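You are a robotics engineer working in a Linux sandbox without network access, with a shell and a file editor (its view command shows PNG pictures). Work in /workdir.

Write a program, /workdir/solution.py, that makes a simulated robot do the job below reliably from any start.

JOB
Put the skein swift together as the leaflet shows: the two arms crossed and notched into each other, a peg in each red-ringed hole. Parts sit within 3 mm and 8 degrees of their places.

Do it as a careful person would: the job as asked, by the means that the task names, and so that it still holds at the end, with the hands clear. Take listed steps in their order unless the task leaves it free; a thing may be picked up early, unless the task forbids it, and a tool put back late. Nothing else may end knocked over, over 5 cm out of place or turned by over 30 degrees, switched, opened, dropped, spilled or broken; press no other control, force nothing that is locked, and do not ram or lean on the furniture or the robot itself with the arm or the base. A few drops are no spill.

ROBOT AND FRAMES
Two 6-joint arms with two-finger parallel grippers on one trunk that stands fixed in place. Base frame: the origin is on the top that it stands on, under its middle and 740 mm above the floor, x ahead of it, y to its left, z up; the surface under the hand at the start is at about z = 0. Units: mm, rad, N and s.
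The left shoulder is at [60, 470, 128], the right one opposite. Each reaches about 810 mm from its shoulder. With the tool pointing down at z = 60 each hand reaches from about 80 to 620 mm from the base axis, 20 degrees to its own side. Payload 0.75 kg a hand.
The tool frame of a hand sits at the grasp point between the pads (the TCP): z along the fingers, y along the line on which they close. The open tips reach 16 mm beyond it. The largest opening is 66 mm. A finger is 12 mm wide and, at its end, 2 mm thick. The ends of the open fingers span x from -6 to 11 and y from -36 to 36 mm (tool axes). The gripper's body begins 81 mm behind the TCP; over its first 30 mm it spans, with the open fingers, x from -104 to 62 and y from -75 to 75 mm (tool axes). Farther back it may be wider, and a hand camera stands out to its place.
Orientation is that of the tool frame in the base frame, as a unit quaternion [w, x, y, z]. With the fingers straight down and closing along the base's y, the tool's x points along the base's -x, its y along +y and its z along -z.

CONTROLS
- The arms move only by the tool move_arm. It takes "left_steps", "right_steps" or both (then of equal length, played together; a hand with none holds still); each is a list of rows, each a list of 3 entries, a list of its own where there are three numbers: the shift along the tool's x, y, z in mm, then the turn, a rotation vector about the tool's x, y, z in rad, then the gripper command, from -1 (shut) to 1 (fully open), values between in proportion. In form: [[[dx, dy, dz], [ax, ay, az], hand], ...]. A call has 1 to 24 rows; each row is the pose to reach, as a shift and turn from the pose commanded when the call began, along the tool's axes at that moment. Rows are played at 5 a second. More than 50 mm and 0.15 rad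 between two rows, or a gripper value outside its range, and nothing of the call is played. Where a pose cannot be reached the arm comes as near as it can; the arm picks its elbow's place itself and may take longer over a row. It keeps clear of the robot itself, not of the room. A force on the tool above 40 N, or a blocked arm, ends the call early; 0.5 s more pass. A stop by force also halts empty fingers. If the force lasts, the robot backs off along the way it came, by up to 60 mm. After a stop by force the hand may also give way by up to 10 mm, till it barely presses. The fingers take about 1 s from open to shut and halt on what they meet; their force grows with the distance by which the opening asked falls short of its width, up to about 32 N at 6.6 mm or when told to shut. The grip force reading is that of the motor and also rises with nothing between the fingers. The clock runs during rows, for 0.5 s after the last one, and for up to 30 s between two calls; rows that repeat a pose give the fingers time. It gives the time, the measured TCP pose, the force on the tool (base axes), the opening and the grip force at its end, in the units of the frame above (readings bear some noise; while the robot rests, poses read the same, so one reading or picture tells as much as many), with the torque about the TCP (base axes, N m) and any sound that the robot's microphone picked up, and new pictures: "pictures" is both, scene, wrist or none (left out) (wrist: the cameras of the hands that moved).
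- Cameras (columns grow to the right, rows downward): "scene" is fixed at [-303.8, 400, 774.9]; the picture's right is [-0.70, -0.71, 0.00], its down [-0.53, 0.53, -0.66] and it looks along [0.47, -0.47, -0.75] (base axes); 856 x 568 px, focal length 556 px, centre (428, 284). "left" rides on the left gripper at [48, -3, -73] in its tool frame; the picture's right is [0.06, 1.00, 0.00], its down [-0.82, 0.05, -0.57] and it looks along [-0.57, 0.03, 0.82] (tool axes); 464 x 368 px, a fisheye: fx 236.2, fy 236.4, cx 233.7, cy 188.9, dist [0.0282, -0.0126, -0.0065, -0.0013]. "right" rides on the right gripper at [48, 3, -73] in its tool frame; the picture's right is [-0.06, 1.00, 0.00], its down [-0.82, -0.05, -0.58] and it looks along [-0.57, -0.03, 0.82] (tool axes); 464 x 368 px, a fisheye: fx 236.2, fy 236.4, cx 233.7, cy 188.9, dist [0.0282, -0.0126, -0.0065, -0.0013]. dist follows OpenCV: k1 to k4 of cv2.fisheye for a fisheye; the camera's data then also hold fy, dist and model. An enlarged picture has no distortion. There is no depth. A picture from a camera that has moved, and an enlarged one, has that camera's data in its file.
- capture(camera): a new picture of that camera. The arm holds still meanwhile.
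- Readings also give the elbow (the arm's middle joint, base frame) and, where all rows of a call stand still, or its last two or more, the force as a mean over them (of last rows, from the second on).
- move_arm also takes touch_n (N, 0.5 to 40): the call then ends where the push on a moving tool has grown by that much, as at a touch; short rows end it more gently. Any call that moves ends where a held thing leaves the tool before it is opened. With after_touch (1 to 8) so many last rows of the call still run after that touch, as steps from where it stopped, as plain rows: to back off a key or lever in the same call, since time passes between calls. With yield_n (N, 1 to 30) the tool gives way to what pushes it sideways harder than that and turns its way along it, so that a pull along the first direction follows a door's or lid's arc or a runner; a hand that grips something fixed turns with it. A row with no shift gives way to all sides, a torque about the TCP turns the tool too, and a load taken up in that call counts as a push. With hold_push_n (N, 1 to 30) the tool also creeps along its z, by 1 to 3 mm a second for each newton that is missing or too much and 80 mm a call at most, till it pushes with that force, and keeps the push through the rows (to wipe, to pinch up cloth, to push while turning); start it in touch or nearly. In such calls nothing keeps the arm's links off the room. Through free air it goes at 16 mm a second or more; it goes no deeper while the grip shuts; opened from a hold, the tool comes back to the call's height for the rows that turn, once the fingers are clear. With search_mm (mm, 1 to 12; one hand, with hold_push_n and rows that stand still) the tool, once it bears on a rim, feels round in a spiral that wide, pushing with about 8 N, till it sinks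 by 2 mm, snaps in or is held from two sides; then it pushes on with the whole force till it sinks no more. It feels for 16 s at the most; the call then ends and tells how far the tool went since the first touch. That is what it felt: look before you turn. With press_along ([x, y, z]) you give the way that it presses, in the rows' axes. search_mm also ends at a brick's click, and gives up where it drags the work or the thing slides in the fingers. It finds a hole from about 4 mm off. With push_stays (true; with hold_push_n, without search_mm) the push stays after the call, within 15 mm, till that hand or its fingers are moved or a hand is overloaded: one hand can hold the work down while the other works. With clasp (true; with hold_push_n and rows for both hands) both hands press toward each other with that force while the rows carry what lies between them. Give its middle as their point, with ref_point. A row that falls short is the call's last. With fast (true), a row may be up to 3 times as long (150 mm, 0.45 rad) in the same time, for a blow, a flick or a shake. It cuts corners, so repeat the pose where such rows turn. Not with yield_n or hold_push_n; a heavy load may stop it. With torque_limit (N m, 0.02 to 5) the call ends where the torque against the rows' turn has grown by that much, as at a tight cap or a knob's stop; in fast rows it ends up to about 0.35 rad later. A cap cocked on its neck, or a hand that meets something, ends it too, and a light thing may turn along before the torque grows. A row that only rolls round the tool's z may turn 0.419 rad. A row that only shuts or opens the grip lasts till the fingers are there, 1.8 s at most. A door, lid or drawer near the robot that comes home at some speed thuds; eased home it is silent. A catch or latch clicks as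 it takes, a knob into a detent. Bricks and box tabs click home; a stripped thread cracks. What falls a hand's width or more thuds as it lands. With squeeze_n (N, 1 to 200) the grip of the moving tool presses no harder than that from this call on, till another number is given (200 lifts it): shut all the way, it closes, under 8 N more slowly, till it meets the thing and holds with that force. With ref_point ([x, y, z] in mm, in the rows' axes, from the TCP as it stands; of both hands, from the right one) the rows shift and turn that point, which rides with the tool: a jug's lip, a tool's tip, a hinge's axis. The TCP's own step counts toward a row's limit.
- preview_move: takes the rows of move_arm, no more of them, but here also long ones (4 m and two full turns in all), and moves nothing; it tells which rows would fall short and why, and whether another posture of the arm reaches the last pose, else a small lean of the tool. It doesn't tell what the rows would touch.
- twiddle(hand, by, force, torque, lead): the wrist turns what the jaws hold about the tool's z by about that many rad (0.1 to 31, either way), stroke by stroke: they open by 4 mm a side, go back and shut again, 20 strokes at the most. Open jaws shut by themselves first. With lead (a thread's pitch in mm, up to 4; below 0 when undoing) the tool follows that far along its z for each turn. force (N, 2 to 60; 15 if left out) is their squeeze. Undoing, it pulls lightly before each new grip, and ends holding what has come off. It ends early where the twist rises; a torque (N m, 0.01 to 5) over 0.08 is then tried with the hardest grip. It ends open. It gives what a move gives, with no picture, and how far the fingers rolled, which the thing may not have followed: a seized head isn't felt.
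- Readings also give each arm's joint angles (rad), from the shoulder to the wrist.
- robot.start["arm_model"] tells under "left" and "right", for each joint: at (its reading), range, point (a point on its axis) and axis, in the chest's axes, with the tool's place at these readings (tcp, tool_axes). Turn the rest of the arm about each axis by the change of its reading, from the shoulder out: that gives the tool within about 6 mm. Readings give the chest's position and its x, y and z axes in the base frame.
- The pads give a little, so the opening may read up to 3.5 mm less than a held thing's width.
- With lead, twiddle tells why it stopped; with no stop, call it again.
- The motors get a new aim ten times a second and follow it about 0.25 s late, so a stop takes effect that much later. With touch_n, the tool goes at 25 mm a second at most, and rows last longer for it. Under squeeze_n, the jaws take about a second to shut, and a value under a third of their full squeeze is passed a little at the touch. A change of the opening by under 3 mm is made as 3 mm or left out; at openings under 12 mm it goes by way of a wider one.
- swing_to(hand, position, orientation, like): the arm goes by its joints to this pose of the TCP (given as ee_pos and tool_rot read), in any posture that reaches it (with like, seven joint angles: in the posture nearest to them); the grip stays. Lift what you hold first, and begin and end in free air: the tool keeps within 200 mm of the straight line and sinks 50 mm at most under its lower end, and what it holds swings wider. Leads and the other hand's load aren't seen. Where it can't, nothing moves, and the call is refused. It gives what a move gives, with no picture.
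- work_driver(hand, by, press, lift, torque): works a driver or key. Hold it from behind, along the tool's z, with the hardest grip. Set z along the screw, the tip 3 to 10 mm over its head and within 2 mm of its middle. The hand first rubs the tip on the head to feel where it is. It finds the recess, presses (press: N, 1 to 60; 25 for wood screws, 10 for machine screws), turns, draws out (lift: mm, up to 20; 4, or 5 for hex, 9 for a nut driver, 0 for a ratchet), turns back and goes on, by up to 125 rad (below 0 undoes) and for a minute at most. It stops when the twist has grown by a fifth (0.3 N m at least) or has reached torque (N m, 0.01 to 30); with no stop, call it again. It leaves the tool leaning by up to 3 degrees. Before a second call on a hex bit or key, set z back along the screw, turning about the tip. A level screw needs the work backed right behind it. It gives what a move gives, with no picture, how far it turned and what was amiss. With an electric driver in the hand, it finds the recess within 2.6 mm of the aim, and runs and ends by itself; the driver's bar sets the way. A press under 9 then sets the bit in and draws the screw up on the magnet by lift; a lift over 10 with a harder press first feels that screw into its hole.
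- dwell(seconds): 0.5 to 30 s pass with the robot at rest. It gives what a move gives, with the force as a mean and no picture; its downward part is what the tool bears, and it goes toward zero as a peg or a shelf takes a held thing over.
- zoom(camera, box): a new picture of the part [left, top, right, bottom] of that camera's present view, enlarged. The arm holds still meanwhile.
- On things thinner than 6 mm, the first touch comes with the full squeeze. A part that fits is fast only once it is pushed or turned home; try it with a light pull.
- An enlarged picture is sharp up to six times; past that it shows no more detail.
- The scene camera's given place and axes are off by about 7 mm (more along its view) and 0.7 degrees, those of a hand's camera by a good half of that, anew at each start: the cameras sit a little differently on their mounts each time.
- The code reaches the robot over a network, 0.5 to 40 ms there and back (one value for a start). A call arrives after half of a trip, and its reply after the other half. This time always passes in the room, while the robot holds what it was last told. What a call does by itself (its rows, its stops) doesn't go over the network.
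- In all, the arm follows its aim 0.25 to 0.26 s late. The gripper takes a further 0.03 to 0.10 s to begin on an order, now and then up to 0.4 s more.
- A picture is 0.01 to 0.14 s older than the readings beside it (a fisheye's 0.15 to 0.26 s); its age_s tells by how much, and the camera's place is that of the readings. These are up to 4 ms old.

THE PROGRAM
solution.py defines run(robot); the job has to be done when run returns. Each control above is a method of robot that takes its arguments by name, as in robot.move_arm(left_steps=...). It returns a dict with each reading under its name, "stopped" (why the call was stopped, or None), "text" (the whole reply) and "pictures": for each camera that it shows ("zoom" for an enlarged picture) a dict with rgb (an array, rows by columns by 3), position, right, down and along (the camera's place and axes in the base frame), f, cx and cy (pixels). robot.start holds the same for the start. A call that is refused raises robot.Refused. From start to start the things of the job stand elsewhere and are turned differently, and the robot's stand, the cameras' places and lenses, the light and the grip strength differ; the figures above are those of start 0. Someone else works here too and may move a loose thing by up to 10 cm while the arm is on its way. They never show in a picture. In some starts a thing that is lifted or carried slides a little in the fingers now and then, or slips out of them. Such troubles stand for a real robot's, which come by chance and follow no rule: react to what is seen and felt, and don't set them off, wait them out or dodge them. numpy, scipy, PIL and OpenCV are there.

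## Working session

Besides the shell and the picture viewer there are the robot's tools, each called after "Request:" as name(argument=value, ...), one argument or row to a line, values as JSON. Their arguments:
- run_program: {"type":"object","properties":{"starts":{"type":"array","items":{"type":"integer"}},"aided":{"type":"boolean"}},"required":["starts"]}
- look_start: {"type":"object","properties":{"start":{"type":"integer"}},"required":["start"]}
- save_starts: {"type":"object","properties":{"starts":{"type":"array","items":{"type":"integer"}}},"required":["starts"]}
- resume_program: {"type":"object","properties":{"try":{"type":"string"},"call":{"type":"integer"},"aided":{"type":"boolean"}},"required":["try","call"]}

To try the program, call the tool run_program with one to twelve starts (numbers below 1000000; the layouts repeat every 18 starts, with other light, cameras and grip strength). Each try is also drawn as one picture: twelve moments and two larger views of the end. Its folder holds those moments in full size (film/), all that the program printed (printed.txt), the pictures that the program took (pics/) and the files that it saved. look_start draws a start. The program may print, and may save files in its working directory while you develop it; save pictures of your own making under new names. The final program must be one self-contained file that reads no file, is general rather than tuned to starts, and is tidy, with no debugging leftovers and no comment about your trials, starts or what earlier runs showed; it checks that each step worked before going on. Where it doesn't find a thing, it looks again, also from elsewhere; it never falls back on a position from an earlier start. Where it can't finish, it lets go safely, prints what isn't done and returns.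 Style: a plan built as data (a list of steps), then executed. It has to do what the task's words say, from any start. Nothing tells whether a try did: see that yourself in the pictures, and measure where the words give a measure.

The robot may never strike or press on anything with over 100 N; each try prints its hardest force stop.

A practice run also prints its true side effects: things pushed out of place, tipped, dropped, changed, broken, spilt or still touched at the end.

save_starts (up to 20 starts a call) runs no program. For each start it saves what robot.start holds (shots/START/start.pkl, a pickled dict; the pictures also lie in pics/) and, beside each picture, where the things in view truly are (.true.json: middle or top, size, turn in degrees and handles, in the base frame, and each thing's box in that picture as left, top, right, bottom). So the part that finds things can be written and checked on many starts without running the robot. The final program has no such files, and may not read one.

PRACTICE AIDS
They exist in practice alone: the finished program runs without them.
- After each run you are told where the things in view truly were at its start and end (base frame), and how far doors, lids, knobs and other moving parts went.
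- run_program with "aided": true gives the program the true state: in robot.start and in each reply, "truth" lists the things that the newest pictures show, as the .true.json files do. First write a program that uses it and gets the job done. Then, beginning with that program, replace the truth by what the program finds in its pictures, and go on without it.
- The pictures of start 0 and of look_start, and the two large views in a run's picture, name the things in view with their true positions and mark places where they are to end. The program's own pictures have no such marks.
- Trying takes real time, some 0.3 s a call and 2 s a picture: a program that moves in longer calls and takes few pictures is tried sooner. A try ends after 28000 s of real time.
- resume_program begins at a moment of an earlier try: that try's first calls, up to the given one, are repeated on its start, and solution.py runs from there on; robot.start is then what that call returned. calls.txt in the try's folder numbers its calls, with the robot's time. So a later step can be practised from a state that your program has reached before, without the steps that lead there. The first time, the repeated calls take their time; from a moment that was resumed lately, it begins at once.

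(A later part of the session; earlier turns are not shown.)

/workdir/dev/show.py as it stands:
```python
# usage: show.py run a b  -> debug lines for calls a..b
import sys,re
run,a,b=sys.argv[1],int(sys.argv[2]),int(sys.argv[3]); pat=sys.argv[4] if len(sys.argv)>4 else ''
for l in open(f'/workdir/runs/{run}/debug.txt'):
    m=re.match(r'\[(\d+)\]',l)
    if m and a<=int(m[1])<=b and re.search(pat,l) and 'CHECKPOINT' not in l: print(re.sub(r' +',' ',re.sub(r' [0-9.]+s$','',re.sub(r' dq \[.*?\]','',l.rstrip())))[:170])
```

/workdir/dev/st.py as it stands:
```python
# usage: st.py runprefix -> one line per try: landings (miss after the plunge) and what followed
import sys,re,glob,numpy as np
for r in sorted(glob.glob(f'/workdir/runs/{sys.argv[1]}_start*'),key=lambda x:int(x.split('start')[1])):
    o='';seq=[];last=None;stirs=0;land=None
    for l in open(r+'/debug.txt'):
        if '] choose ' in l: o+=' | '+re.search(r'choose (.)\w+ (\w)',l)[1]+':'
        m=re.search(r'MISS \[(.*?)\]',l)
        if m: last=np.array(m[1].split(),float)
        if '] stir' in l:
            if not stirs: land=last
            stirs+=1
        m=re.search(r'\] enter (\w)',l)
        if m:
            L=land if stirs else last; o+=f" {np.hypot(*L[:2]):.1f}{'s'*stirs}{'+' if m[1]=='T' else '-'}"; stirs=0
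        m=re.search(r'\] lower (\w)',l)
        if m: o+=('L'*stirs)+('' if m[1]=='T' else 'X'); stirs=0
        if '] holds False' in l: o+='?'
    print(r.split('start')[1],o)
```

Request:
run_program(
  starts=[60,61,62,63,64,65],
)

```text
start 60: the program ran to its end; ended at 397 s after 261 calls; force stops 0; side effects: none; picture: runs/030_start60/film.png
truly, at the start (base frame, mm): swift foot middle [161.0, 65.0, 38.0], turned 53.0 degrees; dark arm middle [85.0, -197.0, 10.0], turned -180.0 degrees; pale arm middle [83.0, -306.0, 10.0], turned -170.0 degrees; swift peg middle [200.0, 282.0, 54.0], turned 114.0 degrees; swift peg middle [136.0, 254.0, 54.0], turned 114.0 degrees; swift peg middle [175.0, 337.0, 54.0], turned 114.0 degrees; swift peg middle [111.0, 309.0, 54.0], turned 114.0 degrees; peg block middle [156.0, 295.0, 12.0], turned 114.0 degrees
truly, at the end (base frame, mm): swift foot middle [161.0, 65.0, 38.0], turned 53.0 degrees; dark arm middle [161.0, 65.0, 52.0], turned 58.0 degrees; pale arm middle [161.0, 65.0, 52.0], turned 148.0 degrees; swift peg middle [221.0, 163.0, 92.0], turned 103.0 degrees; swift peg middle [63.0, 126.0, 91.0], turned 70.0 degrees; swift peg middle [101.0, -33.0, 92.0], turned 163.0 degrees; swift peg middle [258.0, 5.0, 92.0], turned 14.0 degrees; peg block middle [154.0, 294.0, 12.0], turned 114.0 degrees
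[261] The swift is put together.
[261] robot time 397.3 cpu 52

start 61: the program ran to its end; ended at 519 s after 336 calls; force stops 0; side effects: none; picture: runs/030_start61/film.png
truly, at the start (base frame, mm): swift foot middle [166.0, 1.0, 38.0], turned -76.0 degrees; dark arm middle [250.0, 260.0, 10.0], turned -6.0 degrees; pale arm middle [256.0, 345.0, 10.0], turned -3.0 degrees; swift peg middle [175.0, -174.0, 54.0], turned -68.0 degrees; swift peg middle [240.0, -147.0, 54.0], turned -68.0 degrees; swift peg middle [198.0, -229.0, 54.0], turned -68.0 degrees; swift peg middle [262.0, -202.0, 54.0], turned -68.0 degrees; swift leaflet middle [461.0, -48.0, 133.0], turned -80.0 degrees; peg block middle [219.0, -188.0, 12.0], turned -68.0 degrees
truly, at the end (base frame, mm): swift foot middle [166.0, 1.0, 38.0], turned -76.0 degrees; dark arm middle [166.0, 1.0, 52.0], turned -131.0 degrees; pale arm middle [167.0, 1.0, 52.0], turned 140.0 degrees; swift peg middle [79.0, 75.0, 92.0], turned -10.0 degrees; swift peg middle [255.0, -74.0, 91.0], turned -72.0 degrees; swift peg middle [241.0, 88.0, 92.0], turned -56.0 degrees; swift peg middle [91.0, -87.0, 92.0], turned -44.0 degrees
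[77] notch the pale arm into the dark one: stopped in row 9 (left hand): the held thing left the tool; the commanded pose is now the measured one
[336] The swift is put together.
[336] robot time 518.7 cpu 69

start 62: the program ran to its end; ended at 408 s after 266 calls; force stops 0; side effects: none; picture: runs/030_start62/film.png
truly, at the start (base frame, mm): swift foot middle [136.0, -85.0, 38.0], turned -100.0 degrees; dark arm middle [148.0, 203.0, 10.0], turned -1.0 degrees; pale arm middle [150.0, 275.0, 10.0], turned 7.0 degrees; swift peg middle [65.0, -239.0, 54.0], turned -96.0 degrees; swift peg middle [135.0, -246.0, 54.0], turned -96.0 degrees; swift peg middle [59.0, -299.0, 54.0], turned -96.0 degrees; swift peg middle [129.0, -306.0, 54.0], turned -96.0 degrees; peg block middle [97.0, -272.0, 12.0], turned -96.0 degrees; swift leaflet middle [403.0, -84.0, 133.0], turned -70.0 degrees
truly, at the end (base frame, mm): swift foot middle [136.0, -85.0, 38.0], turned -100.0 degrees; dark arm middle [136.0, -85.0, 52.0], turned 113.0 degrees; pale arm middle [137.0, -85.0, 52.0], turned 23.0 degrees; swift peg middle [31.0, -130.0, 92.0], turned -78.0 degrees; swift peg middle [181.0, -191.0, 92.0], turned -102.0 degrees; swift peg middle [243.0, -40.0, 91.0], turned -11.0 degrees; swift peg middle [92.0, 21.0, 92.0], turned 172.0 degrees
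[266] The swift is put together.
[266] robot time 407.8 cpu 56

start 63: the program ran to its end; ended at 395 s after 256 calls; force stops 0; side effects: none; picture: runs/030_start63/film.png
truly, at the start (base frame, mm): swift foot middle [171.0, 12.0, 38.0], turned -82.0 degrees; dark arm middle [145.0, 240.0, 10.0], turned 9.0 degrees; pale arm middle [183.0, 352.0, 10.0], turned 6.0 degrees; swift peg middle [185.0, -272.0, 54.0], turned -92.0 degrees; swift peg middle [255.0, -274.0, 54.0], turned -92.0 degrees; swift peg middle [183.0, -332.0, 54.0], turned -92.0 degrees; swift peg middle [253.0, -334.0, 54.0], turned -92.0 degrees; swift leaflet middle [456.0, -4.0, 133.0], turned -96.0 degrees; peg block middle [219.0, -303.0, 12.0], turned -92.0 degrees
truly, at the end (base frame, mm): swift foot middle [171.0, 12.0, 38.0], turned -82.0 degrees; dark arm middle [171.0, 12.0, 52.0], turned -139.0 degrees; pale arm middle [171.0, 11.0, 52.0], turned -49.0 degrees; swift peg middle [96.0, 98.0, 92.0], turned -35.0 degrees; swift peg middle [84.0, -64.0, 92.0], turned -63.0 degrees; swift peg middle [258.0, 87.0, 92.0], turned 55.0 degrees; swift peg middle [247.0, -76.0, 91.0], turned -60.0 degrees; peg block middle [220.0, -303.0, 12.0], turned -92.0 degrees
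[256] The swift is put together.
[256] robot time 395.4 cpu 54

start 64: the program ran to its end; ended at 388 s after 253 calls; force stops 0; side effects: none; picture: runs/030_start64/film.png
truly, at the start (base frame, mm): swift foot middle [155.0, -14.0, 38.0], turned -104.0 degrees; dark arm middle [135.0, 230.0, 10.0], turned 15.0 degrees; pale arm middle [198.0, 328.0, 10.0], turned 4.0 degrees; swift peg middle [-3.0, -140.0, 54.0], turned -101.0 degrees; swift peg middle [65.0, -153.0, 54.0], turned -101.0 degrees; swift peg middle [-14.0, -199.0, 54.0], turned -101.0 degrees; swift peg middle [54.0, -212.0, 54.0], turned -101.0 degrees; swift leaflet middle [424.0, 3.0, 133.0], turned -94.0 degrees; peg block middle [25.0, -176.0, 12.0], turned -101.0 degrees
truly, at the end (base frame, mm): swift foot middle [155.0, -14.0, 38.0], turned -104.0 degrees; dark arm middle [154.0, -15.0, 52.0], turned -146.0 degrees; pale arm middle [155.0, -15.0, 52.0], turned -55.0 degrees; swift peg middle [88.0, 79.0, 92.0], turned -69.0 degrees; swift peg middle [250.0, 50.0, 92.0], turned -130.0 degrees; swift peg middle [221.0, -109.0, 91.0], turned -154.0 degrees; swift peg middle [60.0, -79.0, 92.0], turned -108.0 degrees
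[253] The swift is put together.
[253] robot time 388.0 cpu 58

start 65: the program ran to its end; ended at 388 s after 246 calls; force stops 0; side effects: none; picture: runs/030_start65/film.png
truly, at the start (base frame, mm): swift foot middle [188.0, -63.0, 38.0], turned -56.0 degrees; dark arm middle [107.0, 163.0, 10.0], turned 1.0 degrees; pale arm middle [116.0, 306.0, 10.0], turned -10.0 degrees; swift peg middle [165.0, -230.0, 54.0], turned -77.0 degrees; swift peg middle [233.0, -214.0, 54.0], turned -77.0 degrees; swift peg middle [179.0, -289.0, 54.0], turned -77.0 degrees; swift peg middle [247.0, -273.0, 54.0], turned -77.0 degrees; swift leaflet middle [477.0, -64.0, 133.0], turned -95.0 degrees; peg block middle [206.0, -251.0, 12.0], turned -77.0 degrees
truly, at the end (base frame, mm): swift foot middle [188.0, -63.0, 38.0], turned -56.0 degrees; dark arm middle [188.0, -63.0, 52.0], turned 130.0 degrees; pale arm middle [188.0, -63.0, 52.0], turned 41.0 degrees; swift peg middle [114.0, 25.0, 92.0], turned -51.0 degrees; swift peg middle [101.0, -138.0, 92.0], turned -52.0 degrees; swift peg middle [276.0, 12.0, 91.0], turned -18.0 degrees; swift peg middle [263.0, -151.0, 92.0], turned -64.0 degrees; peg block middle [206.0, -252.0, 12.0], turned -77.0 degrees
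[246] The swift is put together.
[246] robot time 387.7 cpu 56
```

```bash
cd /workdir; python3 dev/st.py 030; python3 dev/show.py 030_start61 70 200 'search|seek|choose|PRINT|grip|lower|enter|STOP|best_turn|see_load|FAIL|set_down|holds' | cut -c1-170 | head -40
```

```text
60  | r: 0.8+ | r: 0.2+ | l: 0.8+ | l: 1.0s+ | l: 0.7+ | l: 1.0+
61  | l: 1.8s+ | l: | l: 0.2+LLLX 1.0s+ | r: 0.5+ | r: 1.0+ | r: 2.1sss- 0.8+ | r: 1.7s+
62  | l: 0.4+? | l: 1.0+ | r: 1.0s+ | r: 0.6s+ | r: 1.2+ | r: 3.4s+
63  | l: 0.8+ | l: 0.5+ | r: 3.5ss+ | r: 0.8+ | r: 0.7s+ | r: 0.3+
64  | l: 0.6+ | l: 0.4+ | r: 0.3+ | r: 0.1+ | r: 0.6+ | r: 0.5+??
65  | l: 0.9+ | l: 0.2+ | r: 0.4+ | r: 0.9s+ | r: 0.2s+ | r: 1.0+
[76] grip left (0.0,) width 29.6
[77] STOPPED stopped in row 9 (left hand): the held thing left the tool; the commanded pose is now the measured one
[77] PRINT notch the pale arm into the dark one: stopped in row 9 (left hand): the held thing left the tool; the commanded pose is now the measured one
[78] grip left (0.0,) width 0.0
[79] grip left (48.0,) width 48.0
[82] search pale arm FAIL 
[83] search pale arm ok s0.97 n269 e8.64 [262.3 347.7 0. ] yaw177.4 ax[-1.1 0.1] 
[83] seek pale arm True
[83] best_turn 0 from -131
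[83] choose left pale arm seat 1 pick 0.0 total 0.8 lean -25 at [37. 0. 19.2]
[90] grip left (0.0,) width 29.6
[93] see_load left pale arm hold [36.9 -0.3 17.6] yaw179.7 ax[-25.2 0.5]
[98] see_load left pale arm hold [39.2 -0.2 18.6] yaw180.0 ax[-29.2 0.5]
[116] enter True
[127] lower False
[144] enter True
[148] lower True
[149] grip left (48.0,) width 47.6
[152] holds True miss [ 0.3 -0.2 -0.6] tilt 0.6 s0.98 e1.3
[152] best_turn 0 from -131
[152] choose right peg 1 seat 3 pick 3.0 total 3.0 lean 22 at [ 3.6 0. 77.4]
[170] grip right (0.0,) width 18.8
[172] see_load right peg 1 hold [ 3.9 -0.1 76.9] yaw-179.9 ax[20.5 0.2]
[176] see_load right peg 1 hold [ 5.1 -0.1 75.4] yaw-177.5 ax[20. -5.9]
[194] enter True
[196] lower True
[197] grip right (42.0,) width 42.0
[200] holds True miss [-0.1 -0.2 0.9] tilt 0.7 s0.94 e0.6
[200] best_turn 0 from -130
[200] choose right peg 3 seat 4 pick 3.0 total 3.0 lean 22 at [ 3.6 0. 77.4]
```

View /workdir/runs/030_start61/film.png

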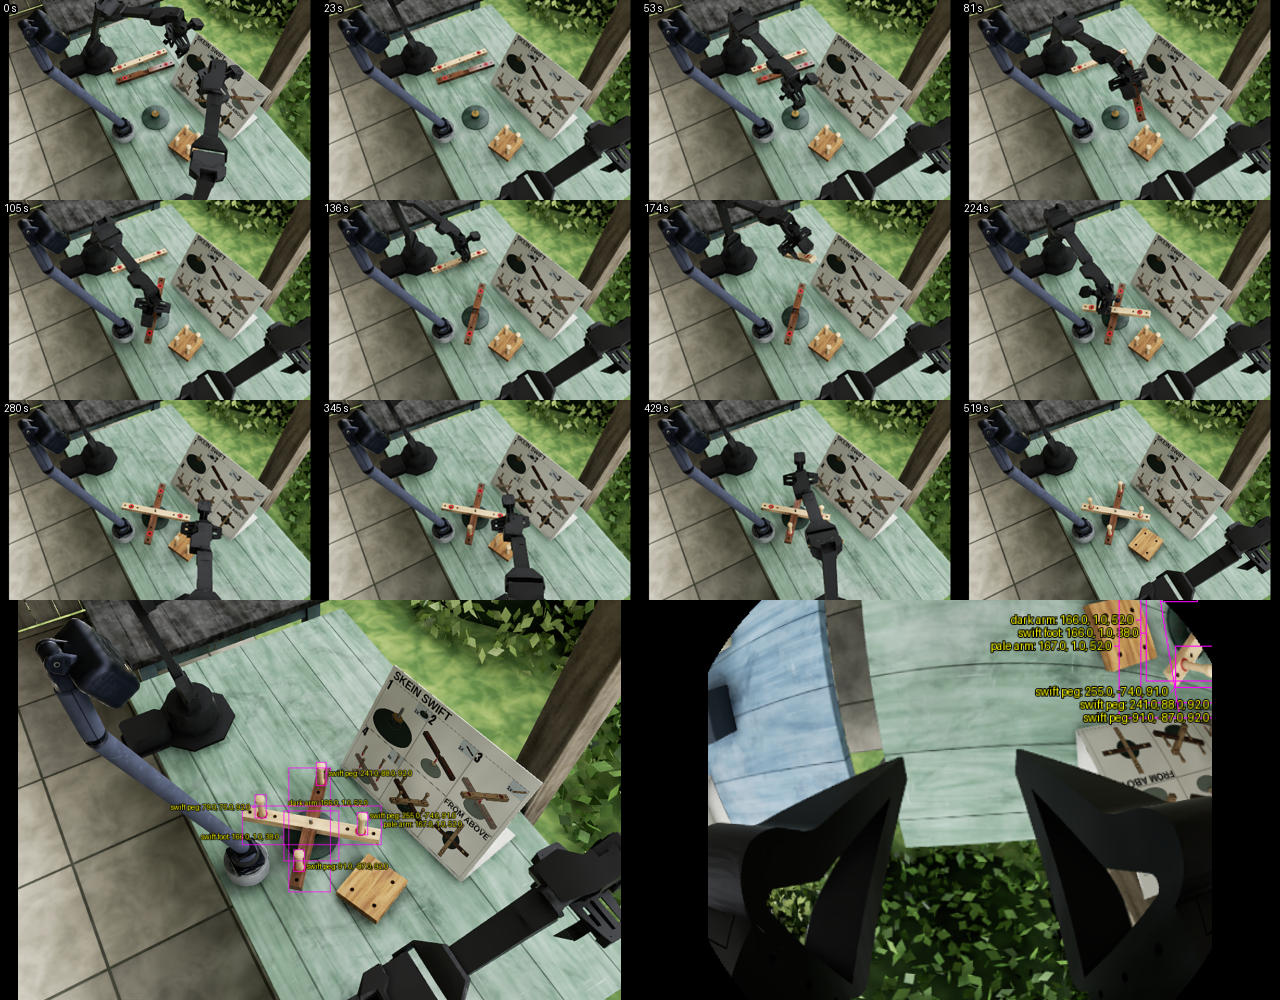

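```bash
cd /workdir; python3 dev/show.py 030_start61 110 148 'MISS|stir|lower|enter|move' | cut -c1-170 | head -50; grep -B2 -A3 "holds False" runs/030_start6[24]/debug.txt | grep "holds\|spot" | cut -c18-170
```

```text
[111] move left tcp [142.4 29.7 94.5] err [ 1.5 1. -0.3] F [0.3, 1.1, -0.2] w 29.6
[113] move left tcp [141.2 28.7 95.5] err [ 0.3 0.1 -0.5] F [1.0, 1.3, -1.3] w 29.6
[115] move left tcp [141. 29.8 76.9] err [-0.6 0.3 -2.2] F [-0.2, 6.3, -0.4] w 29.6
[116] watch MISS [ 0.1 -0.2 18.2] yaw -0.5 tilt [-6. 0.2]
[116] enter True
[117] move left tcp [142.4 28.4 72.9] err [ 0.6 -1.3 2.6] F [-1.6, 9.9, 1.2] w 29.6
[118] watch MISS [ 0.2 -0.5 18.4] yaw -0.3 tilt [-10.1 8. ]
[119] move left tcp [144.4 26.5 73.5] err [ 0.8 -1.3 2.4] F [-1.9, 13.8, 1.4] w 29.6
[120] stir 1.0 tcp [144.6 26.4 73.2] F [-1.2, 7.5, 1.1]
[121] watch MISS [ 0.1 -0.6 17.4] yaw -0.9 tilt [-9.8 7.9]
[122] move left tcp [147. 24.9 73.3] err [ 1. -0.7 2.7] F [-3.0, 14.8, 0.0] w 29.6
[123] stir 1.0 tcp [147.1 24.7 72. ] F [-1.5, 5.7, 2.1]
[124] watch MISS [ 0.1 -0.5 14.5] yaw -1.0 tilt [-8. 6.8]
[125] move left tcp [148.5 23. 71.6] err [ 0.5 -0.9 3.9] F [-4.2, 16.0, 1.9] w 29.6
[126] stir 1.0 tcp [148.5 22.8 71.6] F [-3.0, 9.9, 5.3]
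[127] watch MISS [-0.1 -0.3 13.1] yaw -0.7 tilt [-6.6 6.1]
[127] lower False
[128] move left tcp [148.7 20.8 93.5] err [-0.2 -1.9 -4.6] F [1.1, -2.1, -6.6] w 29.6
[129] watch MISS [-0.1 -2.8 33.5] yaw -0.9 tilt [-4.6 4.5]
[130] move left tcp [150.5 21.2 96.5] err [ 1.1 -1.3 1.4] F [-3.8, 12.1, -2.9] w 29.6
[131] watch MISS [ 0.9 -2.1 34. ] yaw -1.7 tilt [-0.7 0.7]
[133] move left tcp [148.8 22.9 96.2] err [-0.7 1.3 -0.3] F [1.5, -4.7, -1.1] w 29.6
[135] move left tcp [149.5 18.9 95.9] err [ 0. -2.7 -0.1] F [2.1, -6.8, 1.5] w 29.6
[137] move left tcp [149.1 20.6 96. ] err [-0.3 -1. -0.3] F [0.1, -3.2, -1.9] w 29.6
[139] move left tcp [149.8 21.1 95.8] err [ 0.4 -0.5 -0.3] F [1.5, -5.6, -1.5] w 29.6
[141] move left tcp [149.5 21.7 85.1] err [-0. -0.7 3.1] F [-1.7, 3.4, 2.6] w 29.6
[142] watch MISS [ 0. -1. 22.] yaw -0.5 tilt [-0.5 -0.6]
[143] stir 0.5 tcp [148.9 22.6 81.5] F [-2.4, 8.8, -1.4]
[144] watch MISS [-0.2 0.1 17.9] yaw -0.4 tilt [-0.5 -1.4]
[144] enter True
[145] move left tcp [149.7 23. 67.7] err [ 0.3 0.4 -3.1] F [3.4, -14.9, -2.5] w 29.6
[146] watch MISS [0.5 0.2 4.5] yaw -0.5 tilt [-0.2 -0.3]
[147] move left tcp [149.7 23.2 61.3] err [0.2 0.3 0.5] F [2.0, -6.2, 10.2] w 29.6
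[148] watch MISS [-0.1 0.5 0.5] yaw -0.1 tilt [-2.4 2.9]
[148] lower True
debug.txt-[68]   spot foot ok s0.89 n100 e0.56 [140.2 -83.2  -0.4] yaw-68.1 ax[-0.8  2. ] d[-1.1  2.3 -0.4] 0.2s
debug.txt:[68] holds False miss [ 2.3 -4.8  0.6] tilt 0.2 s0.93 e0.8 0.0s
debug.txt-[237]   spot foot ok s0.90 n51 e1.33 [159.5 -14.   -3. ] yaw-145.3 ax[1.1 2.5] d[-0.3  1.2 -3.2] 0.2s
debug.txt:[237] holds False miss [-1.3 -4.4  3.7] tilt 0.2 s0.95 e0.6 0.0s
debug.txt-[249] holds True miss [-0.4 -1.1  1.6] tilt 1.7 s0.99 e0.6 0.0s
debug.txt-[250]   spot pale arm ok s1.00 n157 e0.94 [160.1 -15.6  42.2] yaw-55.1 ax[ 0.7 -0.4] d[ 0.8 -0.1 -0.3] 0.3s
debug.txt:[250] holds False miss [-6.2 -1.3  1.8] tilt 3.3 s0.90 e2.0 0.0s
debug.txt-[252]   spot pale arm ok s0.96 n282 e0.41 [160.1 -14.7  43.6] yaw-55.4 ax[ 0.2 -0.6] d[0.  0.9 1.4] 0.4s
```

Request:
run_program(
  starts=[66,67,68,69,70,71],
)

```text
start 66: the program ran to its end; ended at 403 s after 265 calls; force stops 0; side effects: none; picture: runs/031_start66/film.png
truly, at the start (base frame, mm): swift foot middle [171.0, -47.0, 38.0], turned -64.0 degrees; dark arm middle [155.0, 156.0, 10.0], turned 19.0 degrees; pale arm middle [161.0, 309.0, 10.0], turned -3.0 degrees; swift peg middle [148.0, -216.0, 54.0], turned -97.0 degrees; swift peg middle [217.0, -225.0, 54.0], turned -97.0 degrees; swift peg middle [140.0, -276.0, 54.0], turned -97.0 degrees; swift peg middle [209.0, -285.0, 54.0], turned -97.0 degrees; swift leaflet middle [447.0, -154.0, 133.0], turned -85.0 degrees; peg block middle [178.0, -251.0, 12.0], turned -97.0 degrees
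truly, at the end (base frame, mm): swift foot middle [171.0, -47.0, 38.0], turned -64.0 degrees; dark arm middle [171.0, -47.0, 52.0], turned -53.0 degrees; pale arm middle [172.0, -47.0, 52.0], turned 37.0 degrees; swift peg middle [240.0, -139.0, 92.0], turned -99.0 degrees; swift peg middle [80.0, -116.0, 92.0], turned -67.0 degrees; swift peg middle [102.0, 45.0, 92.0], turned -7.0 degrees; swift peg middle [264.0, 22.0, 91.0], turned -82.0 degrees; swift leaflet middle [447.0, -154.0, 133.0], turned -85.0 degrees; peg block middle [179.0, -249.0, 12.0], turned -97.0 degrees
[265] The swift is put together.
[265] robot time 403.1 cpu 55

start 67: the program ran to its end; ended at 447 s after 277 calls; force stops 0; side effects: none; picture: runs/031_start67/film.png
truly, at the start (base frame, mm): swift foot middle [413.0, 12.0, 38.0], turned 65.0 degrees; dark arm middle [320.0, -216.0, 10.0], turned 177.0 degrees; pale arm middle [381.0, -354.0, 10.0], turned 161.0 degrees; swift peg middle [474.0, 168.0, 54.0], turned 94.0 degrees; swift peg middle [405.0, 163.0, 54.0], turned 94.0 degrees; swift peg middle [471.0, 227.0, 54.0], turned 94.0 degrees; swift peg middle [401.0, 223.0, 54.0], turned 94.0 degrees; swift leaflet middle [184.0, 86.0, 133.0], turned 91.0 degrees; peg block middle [438.0, 195.0, 12.0], turned 94.0 degrees
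truly, at the end (base frame, mm): swift foot middle [413.0, 12.0, 38.0], turned 65.0 degrees; dark arm middle [413.0, 12.0, 52.0], turned 151.0 degrees; pale arm middle [413.0, 13.0, 52.0], turned 61.0 degrees; swift peg middle [513.0, -45.0, 92.0], turned 129.0 degrees; swift peg middle [357.0, -88.0, 92.0], turned 91.0 degrees; swift peg middle [313.0, 69.0, 92.0], turned 92.0 degrees; swift peg middle [469.0, 113.0, 91.0], turned 124.0 degrees
[277] The swift is put together.
[277] robot time 447.2 cpu 50

start 68: the program ran to its end; ended at 376 s after 247 calls; force stops 0; side effects: none; picture: runs/031_start68/film.png
truly, at the start (base frame, mm): swift foot middle [184.0, 53.0, 38.0], turned -93.0 degrees; dark arm middle [246.0, 256.0, 10.0], turned -4.0 degrees; pale arm middle [126.0, 329.0, 10.0], turned 4.0 degrees; swift peg middle [147.0, -246.0, 54.0], turned -73.0 degrees; swift peg middle [214.0, -226.0, 54.0], turned -73.0 degrees; swift peg middle [164.0, -304.0, 54.0], turned -73.0 degrees; swift peg middle [231.0, -284.0, 54.0], turned -73.0 degrees; swift leaflet middle [434.0, -76.0, 133.0], turned -87.0 degrees; peg block middle [189.0, -265.0, 12.0], turned -73.0 degrees
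truly, at the end (base frame, mm): swift foot middle [184.0, 53.0, 38.0], turned -93.0 degrees; dark arm middle [183.0, 53.0, 52.0], turned -45.0 degrees; pale arm middle [184.0, 53.0, 52.0], turned 45.0 degrees; swift peg middle [102.0, 134.0, 92.0], turned 75.0 degrees; swift peg middle [265.0, -28.0, 92.0], turned -79.0 degrees; swift peg middle [265.0, 134.0, 92.0], turned -179.0 degrees; swift peg middle [102.0, -29.0, 91.0], turned -30.0 degrees; peg block middle [189.0, -265.0, 12.0], turned -74.0 degrees
[247] The swift is put together.
[247] robot time 376.0 cpu 55

start 69: the program ran to its end; ended at 391 s after 257 calls; force stops 0; side effects: none; picture: runs/031_start69/film.png
truly, at the start (base frame, mm): swift foot middle [165.0, -53.0, 38.0], turned -126.0 degrees; dark arm middle [200.0, 180.0, 10.0], turned 1.0 degrees; pale arm middle [261.0, 265.0, 10.0], turned -13.0 degrees; swift peg middle [219.0, -328.0, 54.0], turned -90.0 degrees; swift peg middle [289.0, -328.0, 54.0], turned -90.0 degrees; swift peg middle [219.0, -388.0, 54.0], turned -90.0 degrees; swift peg middle [289.0, -388.0, 54.0], turned -90.0 degrees; peg block middle [254.0, -358.0, 12.0], turned -90.0 degrees; swift leaflet middle [512.0, -157.0, 133.0], turned -94.0 degrees
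truly, at the end (base frame, mm): swift foot middle [165.0, -53.0, 38.0], turned -126.0 degrees; dark arm middle [165.0, -53.0, 52.0], turned 29.0 degrees; pale arm middle [165.0, -53.0, 52.0], turned 119.0 degrees; swift peg middle [265.0, 3.0, 92.0], turned -105.0 degrees; swift peg middle [220.0, -153.0, 92.0], turned -63.0 degrees; swift peg middle [110.0, 48.0, 91.0], turned 102.0 degrees; swift peg middle [64.0, -109.0, 92.0], turned -14.0 degrees; peg block middle [254.0, -357.0, 12.0], turned -90.0 degrees
[257] The swift is put together.
[257] robot time 391.2 cpu 52

start 70: the program ran to its end; ended at 412 s after 272 calls; force stops 0; side effects: none; picture: runs/031_start70/film.png
truly, at the start (base frame, mm): swift foot middle [186.0, -46.0, 38.0], turned 61.0 degrees; dark arm middle [87.0, -194.0, 10.0], turned 179.0 degrees; pale arm middle [74.0, -308.0, 10.0], turned -165.0 degrees; swift peg middle [203.0, 209.0, 54.0], turned 73.0 degrees; swift peg middle [136.0, 230.0, 54.0], turned 73.0 degrees; swift peg middle [221.0, 267.0, 54.0], turned 73.0 degrees; swift peg middle [154.0, 287.0, 54.0], turned 73.0 degrees; peg block middle [178.0, 248.0, 12.0], turned 73.0 degrees
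truly, at the end (base frame, mm): swift foot middle [186.0, -46.0, 38.0], turned 61.0 degrees; dark arm middle [187.0, -46.0, 52.0], turned -139.0 degrees; pale arm middle [187.0, -46.0, 52.0], turned 130.0 degrees; swift peg middle [273.0, 29.0, 92.0], turned 75.0 degrees; swift peg middle [100.0, -121.0, 92.0], turned -62.0 degrees; swift peg middle [113.0, 42.0, 92.0], turned 44.0 degrees; swift peg middle [261.0, -134.0, 91.0], turned 172.0 degrees; peg block middle [179.0, 249.0, 12.0], turned 73.0 degrees
[272] The swift is put together.
[272] robot time 411.9 cpu 57

start 71: the program ran to its end; ended at 429 s after 278 calls; force stops 0; side effects: none; picture: runs/031_start71/film.png
truly, at the start (base frame, mm): swift foot middle [434.0, 39.0, 38.0], turned 114.0 degrees; dark arm middle [441.0, -215.0, 10.0], turned -162.0 degrees; pale arm middle [424.0, -327.0, 10.0], turned -174.0 degrees; swift peg middle [432.0, 205.0, 54.0], turned 97.0 degrees; swift peg middle [362.0, 197.0, 54.0], turned 97.0 degrees; swift peg middle [425.0, 265.0, 54.0], turned 97.0 degrees; swift peg middle [355.0, 257.0, 54.0], turned 97.0 degrees; swift leaflet middle [185.0, 91.0, 133.0], turned 83.0 degrees; peg block middle [394.0, 231.0, 12.0], turned 97.0 degrees
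truly, at the end (base frame, mm): swift foot middle [435.0, 39.0, 38.0], turned 114.0 degrees; dark arm middle [435.0, 39.0, 52.0], turned 170.0 degrees; pale arm middle [435.0, 39.0, 52.0], turned 80.0 degrees; swift peg middle [454.0, 152.0, 92.0], turned 91.0 degrees; swift peg middle [548.0, 18.0, 92.0], turned -7.0 degrees; swift peg middle [321.0, 60.0, 92.0], turned 66.0 degrees; swift peg middle [415.0, -75.0, 91.0], turned -176.0 degrees; peg block middle [393.0, 231.0, 12.0], turned 96.0 degrees
[278] The swift is put together.
[278] robot time 429.2 cpu 51
```

Request:
run_program(
  starts=[103,107,110,116,121,125,128,134,139,143,150,160],
)

```text
start 103: the program ran to its end; ended at 442 s after 278 calls; force stops 0; side effects: none; picture: runs/032_start103/film.png
truly, at the start (base frame, mm): swift foot middle [413.0, 12.0, 38.0], turned 65.0 degrees; dark arm middle [320.0, -216.0, 10.0], turned 177.0 degrees; pale arm middle [381.0, -354.0, 10.0], turned 161.0 degrees; swift peg middle [474.0, 168.0, 54.0], turned 94.0 degrees; swift peg middle [405.0, 163.0, 54.0], turned 94.0 degrees; swift peg middle [471.0, 227.0, 54.0], turned 94.0 degrees; swift peg middle [401.0, 223.0, 54.0], turned 94.0 degrees; swift leaflet middle [184.0, 86.0, 133.0], turned 91.0 degrees; peg block middle [438.0, 195.0, 12.0], turned 94.0 degrees
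truly, at the end (base frame, mm): swift foot middle [413.0, 12.0, 38.0], turned 65.0 degrees; dark arm middle [413.0, 12.0, 52.0], turned 150.0 degrees; pale arm middle [413.0, 12.0, 52.0], turned -122.0 degrees; swift peg middle [513.0, -45.0, 92.0], turned 106.0 degrees; swift peg middle [353.0, -85.0, 92.0], turned 88.0 degrees; swift peg middle [314.0, 70.0, 92.0], turned 93.0 degrees; swift peg middle [474.0, 111.0, 91.0], turned 118.0 degrees
[74] notch the pale arm into the dark one: the pale arm is not where it was
[278] The swift is put together.
[278] robot time 441.7 cpu 56

start 107: the program ran to its end; ended at 416 s after 266 calls; force stops 0; side effects: none; picture: runs/032_start107/film.png
truly, at the start (base frame, mm): swift foot middle [434.0, 39.0, 38.0], turned 114.0 degrees; dark arm middle [441.0, -215.0, 10.0], turned -162.0 degrees; pale arm middle [424.0, -327.0, 10.0], turned -174.0 degrees; swift peg middle [432.0, 205.0, 54.0], turned 97.0 degrees; swift peg middle [362.0, 197.0, 54.0], turned 97.0 degrees; swift peg middle [425.0, 265.0, 54.0], turned 97.0 degrees; swift peg middle [355.0, 257.0, 54.0], turned 97.0 degrees; peg block middle [393.0, 231.0, 12.0], turned 97.0 degrees; swift leaflet middle [185.0, 91.0, 133.0], turned 83.0 degrees
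truly, at the end (base frame, mm): swift foot middle [434.0, 39.0, 38.0], turned 114.0 degrees; dark arm middle [435.0, 39.0, 52.0], turned 168.0 degrees; pale arm middle [435.0, 40.0, 52.0], turned 78.0 degrees; swift peg middle [459.0, 152.0, 91.0], turned 91.0 degrees; swift peg middle [547.0, 15.0, 92.0], turned -175.0 degrees; swift peg middle [322.0, 64.0, 92.0], turned 62.0 degrees; swift peg middle [410.0, -72.0, 92.0], turned -162.0 degrees; peg block middle [393.0, 230.0, 12.0], turned 96.0 degrees
[266] The swift is put together.
[266] robot time 416.2 cpu 53

start 110: the program ran to its end; ended at 565 s after 328 calls; force stops 0; side effects: none; picture: runs/032_start110/film.png
truly, at the start (base frame, mm): swift foot middle [77.0, 156.0, 38.0], turned 90.0 degrees; dark arm middle [122.0, -100.0, 10.0], turned -171.0 degrees; pale arm middle [53.0, -248.0, 10.0], turned 166.0 degrees; swift peg middle [234.0, 326.0, 54.0], turned 112.0 degrees; swift peg middle [169.0, 300.0, 54.0], turned 112.0 degrees; swift peg middle [212.0, 382.0, 54.0], turned 112.0 degrees; swift peg middle [147.0, 356.0, 54.0], turned 112.0 degrees; peg block middle [190.0, 341.0, 12.0], turned 112.0 degrees
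truly, at the end (base frame, mm): swift foot middle [77.0, 156.0, 38.0], turned 90.0 degrees; dark arm middle [77.0, 156.0, 52.0], turned -162.0 degrees; pale arm middle [77.0, 156.0, 52.0], turned -72.0 degrees; swift peg middle [112.0, 46.0, 91.0], turned 96.0 degrees; swift peg middle [-32.0, 120.0, 92.0], turned -162.0 degrees; swift peg middle [186.0, 192.0, 92.0], turned -162.0 degrees; swift peg middle [42.0, 265.0, 92.0], turned -77.0 degrees; peg block middle [192.0, 339.0, 12.0], turned 112.0 degrees
[45] put the dark arm on the foot's pin: the dark arm is not where it was
[328] The swift is put together.
[328] robot time 564.8 cpu 76

start 116: the program ran to its end; ended at 425 s after 277 calls; force stops 0; side effects: none; picture: runs/032_start116/film.png
truly, at the start (base frame, mm): swift foot middle [136.0, -85.0, 38.0], turned -100.0 degrees; dark arm middle [148.0, 203.0, 10.0], turned -1.0 degrees; pale arm middle [150.0, 275.0, 10.0], turned 7.0 degrees; swift peg middle [65.0, -239.0, 54.0], turned -96.0 degrees; swift peg middle [135.0, -246.0, 54.0], turned -96.0 degrees; swift peg middle [59.0, -299.0, 54.0], turned -96.0 degrees; swift peg middle [129.0, -306.0, 54.0], turned -96.0 degrees; peg block middle [97.0, -272.0, 12.0], turned -96.0 degrees; swift leaflet middle [403.0, -84.0, 133.0], turned -70.0 degrees
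truly, at the end (base frame, mm): swift foot middle [136.0, -85.0, 38.0], turned -100.0 degrees; dark arm middle [137.0, -85.0, 52.0], turned 106.0 degrees; pale arm middle [137.0, -85.0, 52.0], turned 17.0 degrees; swift peg middle [169.0, -196.0, 92.0], turned -133.0 degrees; swift peg middle [27.0, -118.0, 92.0], turned -73.0 degrees; swift peg middle [247.0, -52.0, 91.0], turned -14.0 degrees; swift peg middle [104.0, 25.0, 92.0], turned -162.0 degrees
[277] The swift is put together.
[277] robot time 425.4 cpu 59

start 121: the program ran to its end; ended at 509 s after 318 calls; force stops 0; side effects: none; picture: runs/032_start121/film.png
truly, at the start (base frame, mm): swift foot middle [413.0, 12.0, 38.0], turned 65.0 degrees; dark arm middle [320.0, -216.0, 10.0], turned 177.0 degrees; pale arm middle [381.0, -354.0, 10.0], turned 161.0 degrees; swift peg middle [474.0, 168.0, 54.0], turned 94.0 degrees; swift peg middle [405.0, 163.0, 54.0], turned 94.0 degrees; swift peg middle [471.0, 227.0, 54.0], turned 94.0 degrees; swift peg middle [401.0, 223.0, 54.0], turned 94.0 degrees; peg block middle [438.0, 195.0, 12.0], turned 94.0 degrees; swift leaflet middle [184.0, 86.0, 133.0], turned 91.0 degrees
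truly, at the end (base frame, mm): swift foot middle [413.0, 12.0, 38.0], turned 65.0 degrees; dark arm middle [414.0, 12.0, 52.0], turned 157.0 degrees; pale arm middle [413.0, 12.0, 52.0], turned 66.0 degrees; swift peg middle [520.0, -33.0, 92.0], turned -172.0 degrees; swift peg middle [367.0, -93.0, 92.0], turned 81.0 degrees; swift peg middle [308.0, 57.0, 92.0], turned 81.0 degrees; swift peg middle [459.0, 118.0, 91.0], turned 113.0 degrees
[242] put peg 4 of 4 in a red-ringed hole: the peg 1 cannot be brought to its place as it is held
[246] put peg 4 of 4 in a red-ringed hole: there is no free way for the left arm
[318] The swift is put together.
[318] robot time 508.7 cpu 61

start 125: the program ran to its end; ended at 430 s after 280 calls; force stops 0; side effects: none; picture: runs/032_start125/film.png
truly, at the start (base frame, mm): swift foot middle [434.0, 39.0, 38.0], turned 114.0 degrees; dark arm middle [441.0, -215.0, 10.0], turned -162.0 degrees; pale arm middle [424.0, -327.0, 10.0], turned -174.0 degrees; swift peg middle [432.0, 205.0, 54.0], turned 97.0 degrees; swift peg middle [362.0, 197.0, 54.0], turned 97.0 degrees; swift peg middle [425.0, 265.0, 54.0], turned 97.0 degrees; swift peg middle [355.0, 257.0, 54.0], turned 97.0 degrees; swift leaflet middle [185.0, 91.0, 133.0], turned 83.0 degrees; peg block middle [394.0, 231.0, 12.0], turned 97.0 degrees
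truly, at the end (base frame, mm): swift foot middle [434.0, 39.0, 38.0], turned 114.0 degrees; dark arm middle [435.0, 40.0, 52.0], turned 166.0 degrees; pale arm middle [435.0, 40.0, 52.0], turned 77.0 degrees; swift peg middle [461.0, 152.0, 91.0], turned 91.0 degrees; swift peg middle [409.0, -72.0, 92.0], turned -30.0 degrees; swift peg middle [323.0, 67.0, 92.0], turned 62.0 degrees; swift peg middle [547.0, 12.0, 92.0], turned -148.0 degrees; peg block middle [393.0, 232.0, 12.0], turned 97.0 degrees
[280] The swift is put together.
[280] robot time 429.9 cpu 52

start 128: the program ran to its end; ended at 433 s after 266 calls; force stops 0; side effects: none; picture: runs/032_start128/film.png
truly, at the start (base frame, mm): swift foot middle [77.0, 156.0, 38.0], turned 90.0 degrees; dark arm middle [122.0, -100.0, 10.0], turned -171.0 degrees; pale arm middle [53.0, -248.0, 10.0], turned 166.0 degrees; swift peg middle [234.0, 326.0, 54.0], turned 112.0 degrees; swift peg middle [169.0, 300.0, 54.0], turned 112.0 degrees; swift peg middle [212.0, 382.0, 54.0], turned 112.0 degrees; swift peg middle [147.0, 356.0, 54.0], turned 112.0 degrees; peg block middle [190.0, 341.0, 12.0], turned 112.0 degrees
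truly, at the end (base frame, mm): swift foot middle [77.0, 156.0, 38.0], turned 90.0 degrees; dark arm middle [77.0, 156.0, 52.0], turned 27.0 degrees; pale arm middle [77.0, 156.0, 52.0], turned -63.0 degrees; swift peg middle [180.0, 208.0, 92.0], turned 116.0 degrees; swift peg middle [25.0, 258.0, 92.0], turned -150.0 degrees; swift peg middle [130.0, 53.0, 91.0], turned 174.0 degrees; swift peg middle [-25.0, 104.0, 92.0], turned -109.0 degrees; peg block middle [193.0, 337.0, 12.0], turned 112.0 degrees
[266] The swift is put together.
[266] robot time 432.6 cpu 57

start 134: the program ran to its end; ended at 387 s after 251 calls; force stops 0; side effects: none; picture: runs/032_start134/film.png
truly, at the start (base frame, mm): swift foot middle [136.0, -85.0, 38.0], turned -100.0 degrees; dark arm middle [148.0, 203.0, 10.0], turned -1.0 degrees; pale arm middle [150.0, 275.0, 10.0], turned 7.0 degrees; swift peg middle [65.0, -239.0, 54.0], turned -96.0 degrees; swift peg middle [135.0, -246.0, 54.0], turned -96.0 degrees; swift peg middle [59.0, -299.0, 54.0], turned -96.0 degrees; swift peg middle [129.0, -306.0, 54.0], turned -96.0 degrees; peg block middle [97.0, -272.0, 12.0], turned -96.0 degrees; swift leaflet middle [403.0, -84.0, 133.0], turned -70.0 degrees
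truly, at the end (base frame, mm): swift foot middle [136.0, -85.0, 38.0], turned -100.0 degrees; dark arm middle [136.0, -84.0, 52.0], turned 111.0 degrees; pale arm middle [137.0, -85.0, 52.0], turned 21.0 degrees; swift peg middle [177.0, -192.0, 92.0], turned -116.0 degrees; swift peg middle [29.0, -125.0, 92.0], turned -74.0 degrees; swift peg middle [244.0, -43.0, 91.0], turned -11.0 degrees; swift peg middle [95.0, 23.0, 92.0], turned -160.0 degrees
[251] The swift is put together.
[251] robot time 387.4 cpu 58

start 139: the program ran to its end; ended at 615 s after 400 calls; force stops 1, the hardest at 40 N; side effects: none; picture: runs/032_start139/film.png
truly, at the start (base frame, mm): swift foot middle [413.0, 12.0, 38.0], turned 65.0 degrees; dark arm middle [320.0, -216.0, 10.0], turned 177.0 degrees; pale arm middle [381.0, -354.0, 10.0], turned 161.0 degrees; swift peg middle [474.0, 168.0, 54.0], turned 94.0 degrees; swift peg middle [405.0, 163.0, 54.0], turned 94.0 degrees; swift peg middle [471.0, 227.0, 54.0], turned 94.0 degrees; swift peg middle [401.0, 223.0, 54.0], turned 94.0 degrees; swift leaflet middle [184.0, 86.0, 133.0], turned 91.0 degrees; peg block middle [438.0, 195.0, 12.0], turned 94.0 degrees
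truly, at the end (base frame, mm): swift foot middle [413.0, 12.0, 38.0], turned 65.0 degrees; dark arm middle [414.0, 12.0, 52.0], turned 134.0 degrees; pale arm middle [414.0, 12.0, 52.0], turned 44.0 degrees; swift peg middle [494.0, -71.0, 92.0], turned 164.0 degrees; swift peg middle [332.0, -68.0, 92.0], turned 60.0 degrees; swift peg middle [334.0, 94.0, 92.0], turned 74.0 degrees; swift peg middle [496.0, 93.0, 91.0], turned 91.0 degrees
[249] put peg 3 of 4 in a red-ringed hole: stopped in row 7 (left hand): the force on the tool passed its limit at 40 N (the readings are from after the stop); the commanded pose is now the measured one
[400] The swift is put together.
[400] robot time 614.7 cpu 72

start 143: the program ran to its end; ended at 423 s after 267 calls; force stops 0; side effects: none; picture: runs/032_start143/film.png
truly, at the start (base frame, mm): swift foot middle [434.0, 39.0, 38.0], turned 114.0 degrees; dark arm middle [441.0, -215.0, 10.0], turned -162.0 degrees; pale arm middle [424.0, -327.0, 10.0], turned -174.0 degrees; swift peg middle [432.0, 205.0, 54.0], turned 97.0 degrees; swift peg middle [362.0, 197.0, 54.0], turned 97.0 degrees; swift peg middle [425.0, 265.0, 54.0], turned 97.0 degrees; swift peg middle [355.0, 257.0, 54.0], turned 97.0 degrees; swift leaflet middle [185.0, 91.0, 133.0], turned 83.0 degrees; peg block middle [394.0, 231.0, 12.0], turned 97.0 degrees
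truly, at the end (base frame, mm): swift foot middle [434.0, 39.0, 38.0], turned 114.0 degrees; dark arm middle [435.0, 39.0, 52.0], turned -15.0 degrees; pale arm middle [435.0, 40.0, 52.0], turned 75.0 degrees; swift peg middle [406.0, -71.0, 92.0], turned 149.0 degrees; swift peg middle [546.0, 11.0, 92.0], turned 180.0 degrees; swift peg middle [323.0, 68.0, 92.0], turned 62.0 degrees; swift peg middle [463.0, 152.0, 91.0], turned 107.0 degrees; peg block middle [393.0, 231.0, 12.0], turned 97.0 degrees
[26] put the dark arm on the foot's pin: the dark arm is not where it was
[267] The swift is put together.
[267] robot time 422.5 cpu 55

start 150: the program ran to its end; ended at 394 s after 255 calls; force stops 0; side effects: none; picture: runs/032_start150/film.png
truly, at the start (base frame, mm): swift foot middle [161.0, 65.0, 38.0], turned 53.0 degrees; dark arm middle [85.0, -197.0, 10.0], turned -180.0 degrees; pale arm middle [83.0, -306.0, 10.0], turned -170.0 degrees; swift peg middle [200.0, 282.0, 54.0], turned 114.0 degrees; swift peg middle [136.0, 254.0, 54.0], turned 114.0 degrees; swift peg middle [175.0, 337.0, 54.0], turned 114.0 degrees; swift peg middle [111.0, 309.0, 54.0], turned 114.0 degrees; peg block middle [156.0, 295.0, 12.0], turned 114.0 degrees
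truly, at the end (base frame, mm): swift foot middle [161.0, 65.0, 38.0], turned 53.0 degrees; dark arm middle [161.0, 65.0, 52.0], turned 58.0 degrees; pale arm middle [161.0, 65.0, 52.0], turned 148.0 degrees; swift peg middle [222.0, 163.0, 92.0], turned 102.0 degrees; swift peg middle [63.0, 126.0, 91.0], turned 72.0 degrees; swift peg middle [101.0, -33.0, 92.0], turned 159.0 degrees; swift peg middle [258.0, 4.0, 92.0], turned 19.0 degrees; peg block middle [156.0, 295.0, 12.0], turned 114.0 degrees
[255] The swift is put together.
[255] robot time 394.3 cpu 55

start 160: the program ran to its end; ended at 419 s after 284 calls; force stops 0; side effects: none; picture: runs/032_start160/film.png
truly, at the start (base frame, mm): swift foot middle [186.0, -46.0, 38.0], turned 61.0 degrees; dark arm middle [87.0, -194.0, 10.0], turned 179.0 degrees; pale arm middle [74.0, -308.0, 10.0], turned -165.0 degrees; swift peg middle [203.0, 209.0, 54.0], turned 73.0 degrees; swift peg middle [136.0, 230.0, 54.0], turned 73.0 degrees; swift peg middle [221.0, 267.0, 54.0], turned 73.0 degrees; swift peg middle [154.0, 287.0, 54.0], turned 73.0 degrees; peg block middle [178.0, 248.0, 12.0], turned 73.0 degrees
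truly, at the end (base frame, mm): swift foot middle [186.0, -46.0, 38.0], turned 61.0 degrees; dark arm middle [186.0, -46.0, 52.0], turned -146.0 degrees; pale arm middle [186.0, -46.0, 52.0], turned 124.0 degrees; swift peg middle [281.0, 18.0, 92.0], turned 65.0 degrees; swift peg middle [90.0, -110.0, 92.0], turned 64.0 degrees; swift peg middle [123.0, 50.0, 91.0], turned 33.0 degrees; swift peg middle [250.0, -142.0, 91.0], turned -177.0 degrees; peg block middle [178.0, 247.0, 12.0], turned 73.0 degrees
[284] The swift is put together.
[284] robot time 419.1 cpu 57
```

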